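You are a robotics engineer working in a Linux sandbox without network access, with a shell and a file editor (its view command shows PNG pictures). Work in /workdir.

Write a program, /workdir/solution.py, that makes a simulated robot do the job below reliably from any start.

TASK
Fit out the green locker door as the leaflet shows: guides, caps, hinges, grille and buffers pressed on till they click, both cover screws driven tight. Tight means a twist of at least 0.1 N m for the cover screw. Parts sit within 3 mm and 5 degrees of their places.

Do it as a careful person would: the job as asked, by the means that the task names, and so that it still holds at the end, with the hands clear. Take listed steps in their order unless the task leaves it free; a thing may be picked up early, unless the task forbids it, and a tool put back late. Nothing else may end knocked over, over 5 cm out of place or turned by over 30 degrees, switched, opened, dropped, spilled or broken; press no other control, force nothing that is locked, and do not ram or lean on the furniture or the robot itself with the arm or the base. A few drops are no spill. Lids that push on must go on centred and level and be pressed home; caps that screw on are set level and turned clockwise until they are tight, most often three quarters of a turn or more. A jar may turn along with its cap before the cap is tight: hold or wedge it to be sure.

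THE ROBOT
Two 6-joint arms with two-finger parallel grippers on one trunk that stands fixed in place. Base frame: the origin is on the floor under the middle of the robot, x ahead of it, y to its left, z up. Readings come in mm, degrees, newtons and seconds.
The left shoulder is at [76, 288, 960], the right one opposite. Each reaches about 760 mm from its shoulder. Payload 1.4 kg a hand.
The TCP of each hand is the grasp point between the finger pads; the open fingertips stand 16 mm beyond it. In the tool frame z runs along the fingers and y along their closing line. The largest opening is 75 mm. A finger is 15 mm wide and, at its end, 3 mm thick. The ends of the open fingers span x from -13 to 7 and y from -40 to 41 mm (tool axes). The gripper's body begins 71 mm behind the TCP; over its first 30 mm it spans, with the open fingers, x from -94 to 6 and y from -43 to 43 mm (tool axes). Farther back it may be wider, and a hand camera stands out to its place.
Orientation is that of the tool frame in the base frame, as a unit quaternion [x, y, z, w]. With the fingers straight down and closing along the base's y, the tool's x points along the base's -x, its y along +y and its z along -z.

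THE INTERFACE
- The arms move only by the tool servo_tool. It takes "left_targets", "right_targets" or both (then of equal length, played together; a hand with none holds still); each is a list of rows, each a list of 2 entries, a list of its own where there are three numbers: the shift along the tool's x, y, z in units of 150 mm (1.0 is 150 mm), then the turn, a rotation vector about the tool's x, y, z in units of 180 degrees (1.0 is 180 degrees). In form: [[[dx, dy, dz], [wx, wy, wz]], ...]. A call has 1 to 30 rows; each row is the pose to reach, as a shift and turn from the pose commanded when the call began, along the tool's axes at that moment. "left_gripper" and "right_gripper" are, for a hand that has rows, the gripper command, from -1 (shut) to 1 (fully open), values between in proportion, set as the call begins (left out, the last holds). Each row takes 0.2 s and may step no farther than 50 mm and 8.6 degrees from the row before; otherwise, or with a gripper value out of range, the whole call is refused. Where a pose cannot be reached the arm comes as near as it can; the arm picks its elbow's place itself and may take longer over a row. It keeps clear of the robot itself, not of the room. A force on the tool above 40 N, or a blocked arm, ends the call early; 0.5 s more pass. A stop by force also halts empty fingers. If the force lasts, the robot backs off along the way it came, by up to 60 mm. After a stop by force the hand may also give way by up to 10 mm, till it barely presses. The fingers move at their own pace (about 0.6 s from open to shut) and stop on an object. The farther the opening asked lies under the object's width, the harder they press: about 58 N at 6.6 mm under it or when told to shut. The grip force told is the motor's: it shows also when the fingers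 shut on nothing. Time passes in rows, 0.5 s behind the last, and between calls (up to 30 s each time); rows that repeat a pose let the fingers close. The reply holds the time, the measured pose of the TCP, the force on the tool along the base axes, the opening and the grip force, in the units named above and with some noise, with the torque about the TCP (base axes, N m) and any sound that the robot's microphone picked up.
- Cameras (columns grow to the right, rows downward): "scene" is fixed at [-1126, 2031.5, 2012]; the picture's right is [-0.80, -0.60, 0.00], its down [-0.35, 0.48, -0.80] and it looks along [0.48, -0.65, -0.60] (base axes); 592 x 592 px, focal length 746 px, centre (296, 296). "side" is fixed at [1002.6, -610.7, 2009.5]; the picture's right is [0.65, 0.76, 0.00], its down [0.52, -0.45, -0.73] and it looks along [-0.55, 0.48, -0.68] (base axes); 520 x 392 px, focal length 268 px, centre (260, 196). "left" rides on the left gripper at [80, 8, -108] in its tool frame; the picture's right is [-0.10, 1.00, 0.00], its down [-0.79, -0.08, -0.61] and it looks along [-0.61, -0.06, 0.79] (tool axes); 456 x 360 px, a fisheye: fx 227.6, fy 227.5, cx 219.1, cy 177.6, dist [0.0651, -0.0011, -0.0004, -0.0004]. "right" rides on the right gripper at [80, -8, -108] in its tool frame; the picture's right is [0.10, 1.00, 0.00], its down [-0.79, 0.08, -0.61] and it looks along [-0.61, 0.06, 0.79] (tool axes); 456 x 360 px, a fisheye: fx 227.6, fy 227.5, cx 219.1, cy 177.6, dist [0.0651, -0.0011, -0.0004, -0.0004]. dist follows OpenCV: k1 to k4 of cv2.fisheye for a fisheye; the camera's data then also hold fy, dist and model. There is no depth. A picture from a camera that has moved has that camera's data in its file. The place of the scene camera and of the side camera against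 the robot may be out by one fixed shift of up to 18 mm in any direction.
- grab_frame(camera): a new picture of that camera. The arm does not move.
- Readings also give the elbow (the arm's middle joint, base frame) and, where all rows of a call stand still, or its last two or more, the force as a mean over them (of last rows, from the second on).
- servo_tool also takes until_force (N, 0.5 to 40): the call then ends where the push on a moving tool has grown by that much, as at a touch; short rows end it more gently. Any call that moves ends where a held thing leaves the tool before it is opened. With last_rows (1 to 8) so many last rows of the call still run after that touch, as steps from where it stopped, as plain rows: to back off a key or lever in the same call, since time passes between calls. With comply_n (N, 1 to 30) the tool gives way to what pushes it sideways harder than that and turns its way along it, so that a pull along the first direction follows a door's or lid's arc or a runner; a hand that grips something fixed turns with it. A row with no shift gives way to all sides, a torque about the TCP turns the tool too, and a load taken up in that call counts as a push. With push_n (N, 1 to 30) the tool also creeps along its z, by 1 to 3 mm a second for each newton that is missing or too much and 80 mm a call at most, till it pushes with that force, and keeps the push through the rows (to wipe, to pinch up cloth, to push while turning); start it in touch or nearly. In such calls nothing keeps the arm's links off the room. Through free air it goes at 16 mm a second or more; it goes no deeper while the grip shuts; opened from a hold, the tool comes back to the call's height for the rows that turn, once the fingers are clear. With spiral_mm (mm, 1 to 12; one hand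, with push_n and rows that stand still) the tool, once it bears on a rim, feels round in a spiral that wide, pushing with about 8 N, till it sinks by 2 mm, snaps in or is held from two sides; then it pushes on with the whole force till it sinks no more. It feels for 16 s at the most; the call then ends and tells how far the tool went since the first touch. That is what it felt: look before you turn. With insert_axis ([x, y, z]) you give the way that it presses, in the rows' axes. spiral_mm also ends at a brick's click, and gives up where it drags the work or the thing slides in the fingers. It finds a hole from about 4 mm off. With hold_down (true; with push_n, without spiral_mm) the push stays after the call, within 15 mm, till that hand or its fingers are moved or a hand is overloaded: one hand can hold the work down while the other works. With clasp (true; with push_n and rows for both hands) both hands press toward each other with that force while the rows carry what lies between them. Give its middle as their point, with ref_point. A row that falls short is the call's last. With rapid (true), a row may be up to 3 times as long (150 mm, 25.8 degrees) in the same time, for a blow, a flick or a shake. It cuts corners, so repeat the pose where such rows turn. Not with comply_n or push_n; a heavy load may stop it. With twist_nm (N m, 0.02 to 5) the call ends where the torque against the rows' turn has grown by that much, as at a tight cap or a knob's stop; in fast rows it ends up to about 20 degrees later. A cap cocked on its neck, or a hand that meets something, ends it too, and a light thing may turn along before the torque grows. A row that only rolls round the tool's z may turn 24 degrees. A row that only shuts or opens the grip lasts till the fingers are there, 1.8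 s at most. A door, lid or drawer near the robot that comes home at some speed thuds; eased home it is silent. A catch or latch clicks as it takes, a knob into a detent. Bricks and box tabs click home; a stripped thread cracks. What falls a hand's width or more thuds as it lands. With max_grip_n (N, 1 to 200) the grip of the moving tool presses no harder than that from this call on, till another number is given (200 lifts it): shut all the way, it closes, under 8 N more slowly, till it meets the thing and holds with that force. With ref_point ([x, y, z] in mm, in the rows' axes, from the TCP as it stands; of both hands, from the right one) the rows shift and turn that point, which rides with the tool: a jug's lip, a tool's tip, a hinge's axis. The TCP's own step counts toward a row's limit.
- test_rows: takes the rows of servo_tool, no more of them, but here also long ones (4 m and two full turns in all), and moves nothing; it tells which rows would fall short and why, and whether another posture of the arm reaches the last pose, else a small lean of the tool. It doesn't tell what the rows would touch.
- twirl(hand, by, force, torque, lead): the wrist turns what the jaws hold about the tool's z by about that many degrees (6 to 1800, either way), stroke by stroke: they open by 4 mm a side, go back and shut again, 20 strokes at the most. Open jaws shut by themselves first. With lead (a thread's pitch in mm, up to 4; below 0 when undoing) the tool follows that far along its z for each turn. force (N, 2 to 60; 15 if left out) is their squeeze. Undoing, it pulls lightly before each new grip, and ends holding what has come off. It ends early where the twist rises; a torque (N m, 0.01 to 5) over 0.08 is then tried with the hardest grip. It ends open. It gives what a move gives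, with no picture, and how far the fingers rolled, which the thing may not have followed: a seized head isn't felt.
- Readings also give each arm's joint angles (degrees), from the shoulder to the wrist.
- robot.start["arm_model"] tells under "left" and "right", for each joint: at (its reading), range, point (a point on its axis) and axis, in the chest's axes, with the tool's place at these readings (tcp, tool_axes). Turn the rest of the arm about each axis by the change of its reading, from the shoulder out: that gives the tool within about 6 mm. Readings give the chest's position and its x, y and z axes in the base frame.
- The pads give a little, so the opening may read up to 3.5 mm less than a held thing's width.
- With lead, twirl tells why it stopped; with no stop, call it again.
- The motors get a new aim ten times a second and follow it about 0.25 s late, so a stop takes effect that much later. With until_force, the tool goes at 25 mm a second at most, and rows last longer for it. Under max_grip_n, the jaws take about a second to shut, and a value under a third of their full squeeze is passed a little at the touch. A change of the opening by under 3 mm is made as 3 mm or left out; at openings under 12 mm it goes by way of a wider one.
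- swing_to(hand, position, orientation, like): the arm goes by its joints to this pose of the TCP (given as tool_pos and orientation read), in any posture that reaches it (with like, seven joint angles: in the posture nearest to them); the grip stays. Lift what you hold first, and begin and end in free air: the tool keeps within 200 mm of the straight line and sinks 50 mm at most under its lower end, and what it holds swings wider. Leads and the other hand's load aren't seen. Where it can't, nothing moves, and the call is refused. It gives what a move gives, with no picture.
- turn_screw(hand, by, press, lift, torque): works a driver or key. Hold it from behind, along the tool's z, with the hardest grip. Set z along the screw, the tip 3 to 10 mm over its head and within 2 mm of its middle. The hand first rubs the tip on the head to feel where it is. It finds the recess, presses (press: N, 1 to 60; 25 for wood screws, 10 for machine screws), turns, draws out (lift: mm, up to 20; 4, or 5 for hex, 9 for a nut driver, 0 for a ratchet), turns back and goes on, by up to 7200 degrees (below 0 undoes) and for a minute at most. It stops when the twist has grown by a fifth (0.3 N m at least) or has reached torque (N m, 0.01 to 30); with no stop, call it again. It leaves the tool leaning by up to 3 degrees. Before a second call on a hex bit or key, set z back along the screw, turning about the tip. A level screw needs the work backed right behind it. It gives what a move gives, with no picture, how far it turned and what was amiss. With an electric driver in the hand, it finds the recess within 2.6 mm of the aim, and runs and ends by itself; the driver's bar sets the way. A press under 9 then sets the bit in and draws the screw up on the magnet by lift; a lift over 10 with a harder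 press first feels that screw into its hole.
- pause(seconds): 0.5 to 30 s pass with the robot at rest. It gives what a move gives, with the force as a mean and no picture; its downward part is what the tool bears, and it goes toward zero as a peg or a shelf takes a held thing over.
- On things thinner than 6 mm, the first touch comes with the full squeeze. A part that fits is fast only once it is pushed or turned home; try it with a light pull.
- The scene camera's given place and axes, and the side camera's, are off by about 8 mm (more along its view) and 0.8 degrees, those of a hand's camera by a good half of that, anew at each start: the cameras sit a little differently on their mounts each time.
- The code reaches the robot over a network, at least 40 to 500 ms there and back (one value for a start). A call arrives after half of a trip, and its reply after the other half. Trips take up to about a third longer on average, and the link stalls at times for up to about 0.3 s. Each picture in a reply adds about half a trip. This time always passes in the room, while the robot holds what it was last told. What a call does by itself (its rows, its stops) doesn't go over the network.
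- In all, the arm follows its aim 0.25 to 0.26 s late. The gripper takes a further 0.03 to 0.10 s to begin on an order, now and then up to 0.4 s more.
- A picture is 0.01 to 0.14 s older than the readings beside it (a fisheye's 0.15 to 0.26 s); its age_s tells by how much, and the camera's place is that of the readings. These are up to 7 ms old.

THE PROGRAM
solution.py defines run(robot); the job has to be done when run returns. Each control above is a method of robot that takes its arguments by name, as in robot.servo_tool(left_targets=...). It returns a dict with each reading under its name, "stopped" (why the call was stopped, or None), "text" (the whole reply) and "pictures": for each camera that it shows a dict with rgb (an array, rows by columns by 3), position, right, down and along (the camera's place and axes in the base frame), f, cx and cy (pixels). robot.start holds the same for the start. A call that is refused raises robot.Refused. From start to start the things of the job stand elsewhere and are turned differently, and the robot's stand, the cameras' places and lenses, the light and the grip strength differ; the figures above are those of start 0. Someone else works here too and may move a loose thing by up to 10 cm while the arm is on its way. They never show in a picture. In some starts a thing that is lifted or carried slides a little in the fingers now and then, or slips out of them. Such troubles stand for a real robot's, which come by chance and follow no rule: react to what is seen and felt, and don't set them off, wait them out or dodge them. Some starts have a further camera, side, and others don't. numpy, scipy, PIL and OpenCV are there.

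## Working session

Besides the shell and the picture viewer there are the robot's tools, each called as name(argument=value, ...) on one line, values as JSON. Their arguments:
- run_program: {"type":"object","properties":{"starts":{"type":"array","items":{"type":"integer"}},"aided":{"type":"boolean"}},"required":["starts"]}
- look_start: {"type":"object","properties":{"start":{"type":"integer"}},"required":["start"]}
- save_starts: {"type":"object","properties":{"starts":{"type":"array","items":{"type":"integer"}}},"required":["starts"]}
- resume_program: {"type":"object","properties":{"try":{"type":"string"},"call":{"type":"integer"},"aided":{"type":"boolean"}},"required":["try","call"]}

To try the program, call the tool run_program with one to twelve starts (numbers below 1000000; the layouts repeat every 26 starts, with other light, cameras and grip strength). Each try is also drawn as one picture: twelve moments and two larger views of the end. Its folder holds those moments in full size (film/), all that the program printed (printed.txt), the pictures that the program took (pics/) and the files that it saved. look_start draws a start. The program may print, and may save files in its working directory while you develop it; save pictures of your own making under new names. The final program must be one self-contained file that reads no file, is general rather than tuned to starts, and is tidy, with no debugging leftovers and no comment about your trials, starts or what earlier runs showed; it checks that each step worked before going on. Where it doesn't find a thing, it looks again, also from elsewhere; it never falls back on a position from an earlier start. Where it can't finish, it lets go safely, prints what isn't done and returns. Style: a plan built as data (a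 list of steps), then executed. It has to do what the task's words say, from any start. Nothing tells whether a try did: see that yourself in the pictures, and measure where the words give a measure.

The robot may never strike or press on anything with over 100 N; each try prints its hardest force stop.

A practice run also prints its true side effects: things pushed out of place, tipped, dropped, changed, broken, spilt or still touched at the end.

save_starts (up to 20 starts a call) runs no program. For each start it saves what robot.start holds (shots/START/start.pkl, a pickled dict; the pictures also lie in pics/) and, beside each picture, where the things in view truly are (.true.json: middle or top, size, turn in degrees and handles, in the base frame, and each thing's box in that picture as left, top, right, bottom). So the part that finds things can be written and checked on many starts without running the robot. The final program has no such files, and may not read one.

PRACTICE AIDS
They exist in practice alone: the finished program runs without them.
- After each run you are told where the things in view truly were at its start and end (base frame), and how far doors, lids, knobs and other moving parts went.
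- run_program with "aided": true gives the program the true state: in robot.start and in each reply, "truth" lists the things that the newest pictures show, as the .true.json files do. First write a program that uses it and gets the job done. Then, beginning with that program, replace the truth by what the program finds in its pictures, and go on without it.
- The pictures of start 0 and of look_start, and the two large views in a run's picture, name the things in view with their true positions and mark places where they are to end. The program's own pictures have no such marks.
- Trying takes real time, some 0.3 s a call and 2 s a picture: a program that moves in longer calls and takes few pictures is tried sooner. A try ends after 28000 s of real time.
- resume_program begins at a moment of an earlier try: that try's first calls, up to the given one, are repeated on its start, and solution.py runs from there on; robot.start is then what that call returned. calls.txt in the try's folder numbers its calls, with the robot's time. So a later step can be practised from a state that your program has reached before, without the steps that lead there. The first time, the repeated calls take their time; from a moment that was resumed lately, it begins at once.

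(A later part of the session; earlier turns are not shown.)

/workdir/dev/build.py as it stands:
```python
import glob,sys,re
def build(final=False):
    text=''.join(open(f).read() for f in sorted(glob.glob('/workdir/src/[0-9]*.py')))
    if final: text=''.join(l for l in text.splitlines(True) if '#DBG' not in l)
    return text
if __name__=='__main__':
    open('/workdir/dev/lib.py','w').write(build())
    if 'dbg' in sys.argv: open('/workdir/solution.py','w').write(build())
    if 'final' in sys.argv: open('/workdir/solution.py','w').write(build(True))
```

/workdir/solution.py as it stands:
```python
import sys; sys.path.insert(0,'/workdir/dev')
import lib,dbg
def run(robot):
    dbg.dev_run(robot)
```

```bash
cd /workdir; for d in runs/052_*; do echo "== $d"; grep -h MISHAP $d/trace.txt | cut -c1-150 | sort | uniq -c; grep -hi -E "twirl|turned" $d/trace.txt | cut -c1-170 | tail -4; done
```

```text
== runs/052_start248
      1   MISHAP the dead bolt does not lie as it did
      2   MISHAP the latch rod does not lie as it did
== runs/052_start254
      2   MISHAP the barrel does not lie as it did
      1   MISHAP the buffer does not lie as it did
      1   MISHAP the cover screw does not lie as it did
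      3   MISHAP the push cap does not lie as it did
== runs/052_start255
      1   MISHAP the cover screw does not lie as it did
      1   MISHAP the grille does not lie as it did
      1   MISHAP the rod guide sits badly in the fingers
      1   MISHAP the stiffener does not lie as it did
== runs/052_start256
      1   MISHAP the follower does not lie as it did
      1   MISHAP the latch rod did not come up with the hand
      1   MISHAP the latch rod sits badly in the fingers
== runs/052_start257
      1   MISHAP stopped in row 15 (right hand): the held thing left the tool; the commanded pose is now the measured one
      1   MISHAP the barrel does not lie as it did
      1   MISHAP the buffer does not lie as it did
      2   MISHAP the fingers missed the push cap
      1   MISHAP the push cap does not lie as it did
== runs/052_start258
      1   MISHAP the grille did not find its seat
      1   MISHAP the hand touched something above the cover screw
      1   MISHAP the hinge sits badly in the fingers
      1   MISHAP the latch rod does not lie as it did
      1   MISHAP the lock case does not lie as it did
      1   MISHAP the rod guide does not lie as it did
== runs/052_start259
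      1   MISHAP stopped in row 6 (right hand): the held thing left the tool; the commanded pose is now the measured one
      1   MISHAP the barrel did not find its seat
      1   MISHAP the cover screw does not lie as it did
      1   MISHAP the lock case did not come up with the hand
      1   MISHAP the rod guide does not lie as it did
```

```bash
cd /workdir/dev; python build.py final; cp ../solution.py /tmp/final_a.py; wc ../solution.py; sed -n 1,520p ../solution.py
```

```text
  2952  19472 159852 ../solution.py
import contextlib
import copy
import functools
import itertools
from dataclasses import dataclass
from typing import NamedTuple

import cv2
import numpy as np
from scipy.linalg import block_diag
from scipy.ndimage import map_coordinates
from scipy.sparse.csgraph import connected_components
from scipy.spatial import ConvexHull
from scipy.spatial.transform import Rotation

HANDS = ("left", "right")
SIDE = {"left": 1, "right": -1}
X, Y, Z = np.eye(3)


# ---------------------------------------------------------------- geometry

def first(items):
    return items[0]


def unit(v):
    v = np.asarray(v, float)
    return v / (np.linalg.norm(v, axis=-1, keepdims=True) + 1e-12)


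def rot(vector):
    """Rotation matrix of a rotation vector in degrees."""
    return cv2.Rodrigues(np.radians(np.asarray(vector, float)))[0]


def rots(vectors):
    return Rotation.from_rotvec(vectors, degrees=True).as_matrix()


def rotvec(matrix):
    """Rotation vector in degrees of a rotation matrix or pose."""
    m = np.asarray(matrix)[:3, :3]
    skew = np.array([m[2, 1] - m[1, 2], m[0, 2] - m[2, 0], m[1, 0] - m[0, 1]]) / 2
    sine, cosine = np.linalg.norm(skew), (np.trace(m) - 1) / 2
    if cosine > -0.99:
        return unit(skew) * np.degrees(np.arctan2(sine, cosine))
    axis = np.linalg.eigh(m + m.T)[1][:, 2]
    return axis * (1 if axis @ skew >= 0 else -1) * np.degrees(np.arctan2(sine, cosine))


def frame(place=(0, 0, 0), turn=(0, 0, 0)):
    """Pose from a position and a rotation (a vector in degrees, or a matrix)."""
    pose = np.eye(4)
    pose[:3, :3] = turn if np.ndim(turn) == 2 else rot(turn)
    pose[:3, 3] = place
    return pose


def squared(pose):
    """The nearest pose with exactly square axes."""
    left, _, right = np.linalg.svd(pose[:3, :3].astype(float))
    return frame(pose[:3, 3], left @ right)


def inverse(pose):
    return frame(-pose[:3, :3].T @ pose[:3, 3], pose[:3, :3].T)


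def carry(pose, points):
    """The points moved by a pose, or by each of many."""
    if pose.ndim > 2:
        return points @ pose[..., :3, :3].swapaxes(-1, -2) + pose[..., None, :3, 3]
    return np.asarray(points, float) @ pose[:3, :3].T + pose[:3, 3]


def shifted(pose, shift):
    return frame(pose[:3, 3] + shift, pose[:3, :3])


def nudged(pose, step, about=None):
    """The pose shifted by step[:3] and turned by step[3:] about a point, in the outer axes."""
    about = pose[:3, 3] if about is None else about
    turn = rot(step[3:6])
    return frame(turn @ (pose[:3, 3] - about) + about + step[:3], turn @ pose[:3, :3])


def offset(pose, origin):
    """The step that nudges origin into pose."""
    return np.r_[pose[:3, 3] - origin[:3, 3], rotvec(pose[:3, :3] @ origin[:3, :3].T)]


def within(step, shift, turn):
    return np.linalg.norm(step[:3]) < shift and np.linalg.norm(step[3:]) < turn


def blend(a, b, share):
    return nudged(a, offset(b, a) * share)


def lever(arm, axes=np.eye(3)):
    """How a step along and about these axes nudges a pose that lies at the end of this arm."""
    return np.block([[axes, np.radians(np.cross(axes.T, arm)).T], [np.zeros((3, 3)), axes]])


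def angle_between(a, b):
    return np.degrees(np.arccos(np.clip(unit(a) @ unit(b), -1, 1)))


def turn_onto(a, b):
    """The smallest rotation that takes direction a to direction b."""
    axis = np.cross(a, b)
    if np.linalg.norm(axis) < 1e-9:
        axis = np.cross(a, X if abs(unit(a)[0]) < 0.9 else Y)
    return rot(unit(axis) * angle_between(a, b))


def least_squares(residuals, prior, start=None, knee=2.0, rounds=6):
    """Robust Gauss-Newton fit with a zero-mean prior (spreads or a covariance). Gives the solution and the data's information."""
    pull = np.linalg.inv(prior) if np.ndim(prior) == 2 else np.diag(np.asarray(prior, float) ** -2)
    x = np.zeros(len(pull)) if start is None else np.array(start, float)
    for turn in range(rounds):
        r = residuals(x)
        if turn % 3 == 0:
            slopes = np.stack([(residuals(x + step) - r) / 0.02 for step in np.eye(len(x)) * 0.02], 1)
        weight = 1 / (1 + (r / (knee * max(1, 3 - turn))) ** 2)
        information = slopes.T @ (slopes * weight[:, None])
        x -= np.linalg.solve(information + pull, slopes.T @ (weight * r) + pull @ x)
    return x, information


# ---------------------------------------------------------------- solid models

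class Solid:
    """A convex solid of one paint, less some convex holes."""

    def __init__(self, points, paint=None, holes=()):
        points = np.asarray(points, float)
        hull = ConvexHull(points)
        self.corners = points[hull.vertices]
        _, first, face = np.unique(np.round(hull.equations, 3) + 0.0, axis=0, return_index=True, return_inverse=True)
        self.normals, self.reach = hull.equations[first, :3], -hull.equations[first, 3]
        self.paint, self.holes = paint, list(holes)
        face = face.ravel()
        self.edges = np.array([points[np.delete(hull.simplices[i], k)]
                               for i, beside in enumerate(hull.neighbors) for k, j in enumerate(beside)
                               if i < j and face[i] != face[j]])

    def edge_points(self, spacing):
        points = [self.corners]
        for a, b in self.edges:
            count = int(np.linalg.norm(b - a) // spacing)
            points.append(np.linspace(a, b, count + 2)[1:-1])
        return np.concatenate(points)

    def distance(self, points):
        """Signed distance of the points from the solid; an underestimate off its edges."""
        return (points @ self.normals.T - self.reach).max(-1)


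def box(xs, ys, zs, paint=None, holes=(), bevel=0.0):
    """A box between these bounds; its upright edges may be rounded."""
    xs, ys = sorted(xs), sorted(ys)
    plan = [(xs[i] + (1 - 2 * i) * bevel * a, ys[j] + (1 - 2 * j) * bevel * b)
            for i in (0, 1) for j in (0, 1) for a, b in ((0, 1), (0.134, 0.5), (0.5, 0.134), (1, 0))]
    return Solid([(x, y, z) for x, y in set(plan) for z in zs], paint, holes)


def peg(centre, profile, paint=None, holes=(), axis=2, sides=16):
    """A turned solid through the (radius, height) pairs of its profile."""
    angles = (np.arange(sides) + 0.5) * 2 * np.pi / sides
    grow = 2 / (1 + np.cos(np.pi / sides))
    points = np.array([(centre[0] + grow * r * np.cos(a), centre[1] + grow * r * np.sin(a), h)
                       for r, h in profile for a in angles])
    return Solid(np.roll(points, axis + 1, 1), paint, holes)


def rod(centre, radius, heights, paint=None, holes=(), axis=2, sides=16):
    return peg(centre, [(radius, h) for h in heights], paint, holes, axis, sides)


def span(half):
    return -half, half


class Model:
    """A rigid body of solids, with numbered faces for drawing."""

    def __init__(self, *solids):
        self.solids = solids
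        faces, self.paints, self.groups, self.normals, self.labels = {}, [], [], [], {}
        for solid in solids:
            for piece in [solid] + solid.holes:
                sign, paint = 1 if piece is solid else -1, piece.paint or solid.paint
                smooth = connected_components(piece.normals @ piece.normals.T > np.cos(np.radians(33)))[1]
                base, labels = len(self.paints), []
                for normal, reach, patch in zip(sign * piece.normals, sign * piece.reach, smooth):
                    key = (paint, *np.round(normal, 2) + 0.0, round(reach, 1))
                    if key not in faces:
                        faces[key] = len(self.paints)
                        self.paints.append(paint)
                        self.groups.append((base, patch))
                        self.normals.append(normal)
                    labels.append(faces[key])
                self.labels[id(solid), id(piece)] = np.array(labels)
        self.groups = np.unique(self.groups, axis=0, return_inverse=True)[1].ravel()
        self.normals = np.array(self.normals)
        outlines = [solid.edge_points(30) for solid in solids]
        self.outline = np.concatenate(outlines)
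        self.starts = np.cumsum([0] + [len(points) for points in outlines[:-1]])
        self.corners = np.concatenate([solid.corners for solid in solids])
        self.low, self.high = self.corners.min(0), self.corners.max(0)
        self.middle, self.radius = (self.low + self.high) / 2, np.linalg.norm(self.high - self.low) / 2

    def distance(self, points):
        return np.min([solid.distance(points) for solid in self.solids], 0)

    def filling(self, spacing):
        """Points that fill the body, at most this far apart."""
        filled = []
        for solid in self.solids:
            axes = [np.linspace(a + 0.2, b - 0.2, int((b - a) / spacing) + 2)
                    for a, b in zip(solid.corners.min(0), solid.corners.max(0))]
            points = np.stack(np.meshgrid(*axes), -1).reshape(-1, 3)
            filled.append(points[np.all([solid.distance(points) < 0] + [hole.distance(points) > 0 for hole in solid.holes], 0)])
        return np.concatenate(filled)


class Relief:
    """The heights of some bodies, seen from above, over a level ground."""

    def __init__(self, bodies, low, high, ground, cell=1.0):
        self.low, self.cell = np.array(low, float), cell
        self.heights = np.full(np.ceil((high - self.low) / cell).astype(int) + 1, ground, np.float32)
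        for body in bodies:
            self.add(*body)

    def add(self, model, pose):
        for solid in model.solids:
            self.add_solid(solid, pose)

    def add_solid(self, solid, pose):
        spots = (carry(pose, solid.corners)[:, :2] - self.low) / self.cell
        (i0, j0), (i1, j1) = np.clip([spots.min(0), spots.max(0) + 2], 0, self.heights.shape).astype(int)
        xs, ys = self.low[0] + np.arange(i0, i1)[:, None] * self.cell, self.low[1] + np.arange(j0, j1) * self.cell
        top, bottom = np.full((2, i1 - i0, j1 - j0), [[[np.inf]], [[-np.inf]]])
        for normal, reach in zip(solid.normals @ pose[:3, :3].T, solid.reach):
            level = (reach + normal @ pose[:3, 3] - normal[0] * xs - normal[1] * ys) / (normal[2] or 1e-9)
            top, bottom = (np.minimum(top, level), bottom) if normal[2] >= 0 else (top, np.maximum(bottom, level))
        area = self.heights[i0:i1, j0:j1]
        np.maximum(area, np.where(top > bottom, top, -np.inf), out=area)

    def grown(self, margin):
        """The same with everything wider by a margin."""
        other, size = copy.copy(self), 2 * round(margin / self.cell) + 1
        other.heights = cv2.dilate(self.heights, cv2.getStructuringElement(cv2.MORPH_ELLIPSE, (size, size)))
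        return other

    def at(self, points):
        spots = [np.clip((points[..., k] - self.low[k]) / self.cell + 0.5, 0, self.heights.shape[k] - 1).astype(np.int32)
                 for k in (0, 1)]
        return self.heights[spots[0], spots[1]]

    def clearance(self, points):
        """How far each set of points could sink."""
        return (points[..., 2] - self.at(points)).min(-1)


# ---------------------------------------------------------------- the kit and the hand
# All measures are in mm. The kit's frame lies on the board under the middle of the door, with x toward
# the hinges and z up. A part's frame lies at its foot and is parallel to the kit's when it is fitted.

BOTH = (1, -1)
TABLE = -12.0
FLOOR = 2.8
LOCK = -55.0


def dot(centre, radius, height):
    return rod(centre, radius, (height - 0.3, height + 1), "black", sides=12)


def stud(centre, radius, height, paint="pin", foot=1.0):
    return peg(centre, [(radius, foot), (radius, height - 1.6), (radius - 1, height)], paint, sides=12)


def collar(x, y, length, width):
    inside = box((x - length + 1.9, x + length - 1.9), (y - width + 1.9, y + width - 1.9), (FLOOR, 12))
    return box((x - length, x + length), (y - width, y + width), (1, 7.6), "green", [inside])


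def door_side(s):
    notch = box((LOCK - 15 * s - 7, LOCK - 15 * s + 7), (160 * s, 180 * s), (14, 30))
    return [box((109.8 * s, 108.3 * s), span(169.6), (0, 19.5), "green"),
            box(span(109.8), (169.6 * s, 168.1 * s), (0, 19.5), "green", [notch]),
            rod((LOCK, 68 * s), 6, (1, 31.6), "pin"),
            peg((LOCK, 68 * s), [(6, 31.6), (4.8, 34)], "steel", [dot((LOCK, 68 * s), 3, 34)]),
            collar(LOCK - 15 * s, 135 * s, 15.4, 10.4),
            stud((LOCK + 15 * s, 40 * s), 2.5, 15), stud((-92, 103 * s), 3, 13), stud((22, 141.8 * s), 3.1, 17.4),
            stud((75.7, 92 * s), 2.8, 11.4), stud((75.7, 124 * s), 2.8, 11.4)]


def board_side(s):
    return [box((-120, -111), (146 * s, 171 * s), (0, 7.5), "brown"),
            box((-120, -87), (171 * s, 180 * s), (0, 7.5), "brown"),
            box((86, 114), (171 * s, 180 * s), (0, 7.5), "brown"),
            box((5 + 55 * s - 4.3, 5 + 55 * s + 4.3), (334, 406), (0, 12), "brown"),
            rod((-148.3, -246.5 + 25 * s), 7.7, (0, 11), "brown", [rod((-148.3, -246.5 + 25 * s), 3.2, (1, 30), sides=12)])]


DOOR = Model(box(span(109.8), span(169.6), (0, FLOOR), "green"), collar(76, 0, 20.4, 42.4),
             box((63.6, 88.4), span(33.8), (1, FLOOR + 0.3), "black"), *door_side(1), *door_side(-1))
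BOARD = Model(box((-199.7, 140), span(428.5), (TABLE, 0), "wood"), *board_side(1), *board_side(-1),
              box((-82, -48), (208, 242), (0, 6.5), "brown", [rod((-65, 225), 8.5, (0.2, 30))]),
              box((-196, -182), (326, 422), (0, 0.3), "paper"))
TABLE_TOP = Model(box((-235, 330), span(640), (TABLE - 30, TABLE), "table"))

SHAPES = {
    "lock case": Model(box(span(25), span(50), (0, 10), "steel", bevel=3.5, holes=[
        dot((15, 40), 3, 10), dot((-15, -40), 3, 10), rod((0, 0), 8, (-1, 11), "shade"),
        rod((0, 22), 8.2, (-1, 11), "shade"), box(span(4.6), (22, 40.8), (-1, 11), "shade"),
        box(span(20), (-34, -18), (4.2, 11))])),
    "barrel": Model(rod((0, 0), 7.6, (0, 25.4), "brass"), box(span(4), (0, 18.5), (0, 25.4), "brass"),
                    rod((0, 0), 5.5, (20, 25.7), "steel"), box(span(0.5), span(4), (20, 25.9), "black")),
    "follower": Model(rod((0, 0), 7.5, (0, 10.5), "brass"), box(span(21), span(7), (10.5, 13.5), "brass", bevel=5),
                      box(span(4), span(4), (13.5, 27.5), "slate"),
                      *[stud((15 * s, 0), 2.5, 24.5, "brass", 13.5) for s in BOTH]),
    "dead bolt": Model(box(span(19), span(7), (0, 8.8), "slate"), box((-14.7, -1.4), span(5.8), (8.8, 23.5), "slate")),
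    "rod guide": Model(Solid([(a * (13 - c), b * (7.8 - c), z) for a in BOTH for b in BOTH
                              for c, z in ((1.2, 0), (0, 1.2), (0, 25.6))],
                             "white", [box(span(5.6), span(20), (14.6, 40))])),
    "latch rod": Model(rod((0, 0), 7.2, (0, 4), "steel", [rod((0, 0), 2.9, (-1, 6), "shade", sides=12)]),
                       Solid([(s * x, y, z) for s in BOTH for x, y in ((5, 4), (5, 171), (2, 177.6)) for z in (0, 4)],
                             "steel")),
    "lock cover": Model(box(span(28), span(76.5), (0, 33), "green", [
        box(span(26), span(90), (-1, 27)), *[rod((0, 68 * s), 3.7, (20, 40), "shade", sides=12) for s in BOTH]])),
    "cover screw": Model(peg((0, 0), [(2, 0), (3, 1), (3, 14)], "steel", sides=12),
                         peg((0, 0), [(5.5, 14), (5.5, 17), (4.5, 18)], "steel")),
    "grille": Model(box(span(17.8), span(39.8), (0, 16.2), "cream", bevel=1.5, holes=[
        box((x - 1.35, x + 1.35), span(33.3), (1, 30), "black") for x in (-10.2, -3.4, 3.4, 10.2)])),
    "hinge": Model(box((-10.5, 16), span(26), (0, 2.5), "steel", [dot((0, 16 * s), 3, 2.5) for s in BOTH], bevel=2),
                   box((13.3, 16), span(26), (0, 19.5), "steel"), rod((19.5, 14.5), 6.3, span(26), "steel", axis=1),
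                   rod((19.5, 14.5), 3, span(29), "slate", axis=1, sides=12)),
    "stiffener": Model(box(span(20), span(154), (0, 1.8), "steel",
                           [box(span(11.4), span(126.5), (-1, 5)),
                            *[rod((0, 142 * s), 3.5, (-1, 5), "shade", sides=12) for s in BOTH]]),
                       box(span(12.8), span(126.5), (1.8, 15.7), "steel",
                           [box(span(11.4), span(200), (-1, 14.3), "shade")])),
    "push cap": Model(peg((0, 0), [(7.9, 0), (7.9, 15), (5, 18), (1.5, 19.3)], "rubber",
                          [rod((0, 0), 3.4, (-1, 12), "black", sides=12)])),
    "buffer": Model(peg((0, 0), [(6.3, 0), (7, 0.8), (7, 19.2), (4.7, 22)], "red",
                        [rod((0, 0), 3.4, (-1, 12), "black", sides=12)])),
    "screwdriver": Model(peg((0, 0), [(10, -83), (13.5, -78), (13.5, -14), (9, -8)], "amber", axis=0),
                         peg((0, 0), [(9, -8), (12.5, 0), (12.5, 11), (8, 16)], "amber", axis=0),
                         rod((0, 0), 3, (16, 84), "steel", axis=0, sides=12)),
    "leaflet": Model(Solid([(x, 210 * s, z) for s in BOTH for x, z in ((0, 4), (145, 265), (148, 264), (3, 4))], "print"),
                     box((0, 193), span(210), (0, 4), "print")),
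}

TIP = 14.7
FINGER_SECTIONS = [(TIP, -5.5, 0.0, 2.4, 2.4), (-11.2, -29.3, 0.6, 6.9, 4.0), (-29.5, -46.5, 1.8, 14.3, 6.0),
                   (-52.5, -60.0, 3.2, 23.6, 20.0), (-61.8, -60.0, 3.2, 23.6, 23.6)]


def finger(s, rack):
    """A finger at no opening, from its sections (z, back, inside, outside at the front and at the back)."""
    cuts = [[(x, s * y, z) for x, y in ((6.3, inner), (6.3, outer), (back, inner), (back, rear))]
            for z, back, inner, outer, rear in FINGER_SECTIONS]
    solids = [Solid(a + b, "hand") for a, b in itertools.pairwise(cuts)]
    if rack:
        solids += [box((-60, 6.3), (3.2 * s, 23.5 * s), (-67.9, -61.8), "hand"),
                   box((-14, 6.3), (-34.9 * s, 5 * s), (-67.9, -63.2), "hand")]
    return Model(*solids)


def palm(s):
    return Model(box((-88, -4), (-38 * s, 45 * s), (-80, -68.5), "hand"), box((-80, 5), span(25), (-80, -77), "hand"),
                 rod((-44, 0), 27, (-150, -80), "hand"))


GRIPPERS = {hand: (palm(side), finger(1, side == 1), finger(-1, side == -1)) for hand, side in SIDE.items()}


def gripper_bodies(hand, pose, gap):
    return [(model, pose @ frame((0, s * gap / 2, 0))) for model, s in zip(GRIPPERS[hand], (0, 1, -1))]


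# ---------------------------------------------------------------- kinds of parts

ROUND = [frame(turn=Z * angle) for angle in range(0, 360, 15)]
HALF_TURN = ROUND[::12]


class Pinch(NamedTuple):
    """A point between the pads, their closing line, the width there, a cost, and where on the pads (x, z, cost) it may lie."""
    centre: tuple
    axis: np.ndarray
    width: float
    cost: float
    pads: tuple = ((0, 2, 0), (0, 7, 0.05), (0, 10.5, 0.15), (0, 13, 0.35), (3.5, 13, 0.55), (-3, 13, 0.55))


class Kind:
    """A kind of part: its shape, its main paint, the turns that leave it as it was, and where it can be pinched.

    It gives a little in a pinch. A long one has eyes that go over pins."""

    def __init__(self, name, paint, symmetry=ROUND[:1], pinches=(), give=0.8, eyes=()):
        self.name, self.model, self.paint, self.symmetry, self.give = name, SHAPES[name], paint, symmetry, give
        self.pinches = [Pinch(*pinch) for pinch in pinches]
        self.cell, self.girth = float(np.clip(self.model.radius / 20, 1.5, 4)), np.median(self.model.high - self.model.low)
        self.filling = self.model.filling(0.7 * self.cell)
        self.centre, self.bulk, self.tumbles = self.filling.mean(0), ConvexHull(self.model.corners).area, bool(pinches)
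        self.skin = np.concatenate([solid.edge_points(8) for solid in self.model.solids])
        self.eyes = np.reshape(eyes, (-1, 3))
        self.feet = self.eyes if len(eyes) > 1 else self.centre[None]
        self.faint, self.big = paint == "steel" and self.model.radius < 15, self.model.radius > 70

    def apart(self, a, b):
        """The least step between two poses of such a part, about its centre."""
        steps = [offset(a @ turn @ frame(self.centre), b @ frame(self.centre)) for turn in self.symmetry]
        step = min(steps, key=lambda step: np.linalg.norm(step[3:]))
        if self.symmetry is ROUND:
            step[3:] = rotvec(turn_onto(b[:3, 2], a[:3, 2]))
        return step

    def rests(self):
        """The poses in which it lies still with its centre over the origin, each with the tilt that would tip it."""
        if not self.tumbles:
            return [(frame(-self.centre * (1, 1, 0) - self.model.low[2] * Z), 90)]
        found, corners = [], self.model.corners - self.centre
        if self.symmetry is ROUND:
            sides = np.array(list(itertools.product(BOTH, BOTH)))
            corners = np.array([(*side * np.hypot(x, y).round(2), z) for x, y, z in self.model.corners for side in sides])
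            corners -= self.centre * Z
        for *down, height in np.unique(np.round(ConvexHull(corners).equations, 4), axis=0) * (1, 1, 1, -1):
            pose = frame(height * Z, turn_onto(down, -Z))
            points = carry(pose, corners)
            inset = cv2.pointPolygonTest(cv2.convexHull(points[points[:, 2] < 0.1, :2].astype(np.float32)), (0, 0), True)
            found.append((pose @ frame(-self.centre), np.degrees(np.arctan2(inset, height))))
        rests = []
        for pose, steadiness in sorted(found, key=lambda rest: -rest[1]):
            if steadiness > -4 and all(angle_between(pose[2, :3], (other @ turn)[2, :3]) > 30
                                      for other, _ in rests for turn in self.symmetry):
                rests.append((pose, steadiness))
        return rests

    def twins(self, pose):
        """The poses in which it would look much the same."""
        poses = [pose]
        for axis in (Z, X, Y):
            other = pose @ nudged(np.eye(4), np.r_[0, 0, 0, 180 * axis], self.model.middle)
            if self.tumbles and all(np.linalg.norm(self.apart(other, each)[3:]) > 10 for each in poses):
                poses.append(other)
        return poses[1:]

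    def headings(self, rest, step):
        """The rest turned about the upright in steps of about so many degrees, but for turns that change nothing."""
        same = sum(angle_between(rest[2, :3], (rest @ turn)[2, :3]) < 1 for turn in self.symmetry)
        return [frame(turn=Z * angle) @ rest for angle in np.linspace(0, 360 / same, max(1, round(360 / same / step)), False)]


KINDS = {kind.name: kind for kind in (
    Kind("lock case", "steel", pinches=[((0, y, 8), X, 50, abs(y) / 60) for y in (0, 18, -18)]),
    Kind("barrel", "brass", pinches=[((0, 0, 19), X, 15.2, 0), ((0, 0, 12), X, 15.2, 0), ((0, 5.4, 19), Y, 26.1, 0.15),
                                     ((0, 0, 12.7), Z, 25.7, 0.2)]),
    Kind("follower", "brass", HALF_TURN, [((0, 0, 23), Y, 8, 0), ((0, 0, 9), Y, 15, 0.1), ((0, 0, 20.5), X, 35, 0.4)]),
    Kind("dead bolt", "slate", pinches=[((-8, 0, 18), Y, 11.6, 0), ((-8, 0, 18), X, 13.3, 0.05), ((0, 0, 6.5), Y, 14, 0.1),
                                        ((0, 0, 5.5), X, 38, 0.2), ((-8, 0, 11.7), Z, 23.5, 0.2)]),
    Kind("rod guide", "white", HALF_TURN, [((0, 0, 13), X, 26, 0), ((0, 0, 19), X, 26, 0), ((0, 0, 11), Y, 15.6, 0.1)]),
    Kind("latch rod", "steel", [np.eye(4), frame(4 * Z, 180 * Y)],
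         [((0, y, 4.3), X, 10, abs(y - 75) / 150) for y in (35, 50, 85, 100)], eyes=[(0, 0, 2)]),
    Kind("lock cover", "green", HALF_TURN,
         [((0, y, 25), X, 56, abs(y) / 80) for y in (0, 22, -22)] + [((22, 0, 16.5), Z, 33, 0.5)]),
    Kind("cover screw", "steel", ROUND, [((0, 0, 15.7), X, 10.5, 0), ((0, 0, 7), X, 6, 0.3)]),
    Kind("grille", "cream", HALF_TURN, [((0, y, 13.5), X, 35.6, abs(y) / 60) for y in (0, 18, -18)]),
    Kind("hinge", "steel", pinches=[((14.5, 0, 19.5), Y, 58, 0), ((14.5, 0, 19.5), X, 12.6, 0.3),
                                    *[((14.5, 0, 19.5), rot(-slant * Y) @ X, 12.6, 0.45) for slant in (24, 36)],
                                    ((-2, 0, 1.7), Y, 52, 1.0, [(5.2, 15.2, 0)])]),
    Kind("stiffener", "steel", HALF_TURN,
         [((0, y, 13), X, 25.6, abs(y) / 80) for y in (0, 25, -25)] + [((11, 0, 7.85), Z, 15.7, 0.5)],
         eyes=[(0, 142 * s, 2) for s in BOTH]),
    Kind("push cap", "rubber", ROUND, [((0, 0, 10.5), X, 15.8, 0), ((0, 0, 9.6), Z, 19.3, 0.3)]),
    Kind("buffer", "red", ROUND, [((0, 0, 11), X, 14, 0), ((0, 0, 15), X, 14, 0.05), ((0, 0, 11), Z, 22, 0.1)], 3.5),
    Kind("screwdriver", "amber"),
    Kind("leaflet", "print"),
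)}


# ---------------------------------------------------------------- pictures

TILE, RIM, SLOTS = 8, 2, 12


class Lens:
    """A fisheye lens, with tables of its rays."""

    def __init__(self, picture):
        self.focal = np.array([picture["f"], picture["fy"]])
        self.centre = np.array([picture["cx"], picture["cy"]])
        self.bend = np.array(picture["dist"])
        self.size = np.array(picture["rgb"].shape[1::-1])
        self.tables = {}

    def stretch(self, angle):
        square = angle * angle
        return 1 + square * (self.bend[0] + square * (self.bend[1] + square * (self.bend[2] + square * self.bend[3])))

    def project(self, points):
        side = np.hypot(points[..., 0], points[..., 1]) + 1e-9
        angle = np.minimum(np.arctan2(side, points[..., 2]), 1.75)
        return self.centre + self.focal * points[..., :2] * (angle * self.stretch(angle) / side)[..., None]

    def rays(self, pixels):
        plane = (pixels - self.centre) / self.focal
        radius = angle = np.hypot(plane[..., 0], plane[..., 1]) + 1e-9
        for _ in range(8):
            angle = radius / self.stretch(angle)
        return np.concatenate([plane * (np.sin(angle) / radius)[..., None], np.cos(angle)[..., None]], -1)
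```

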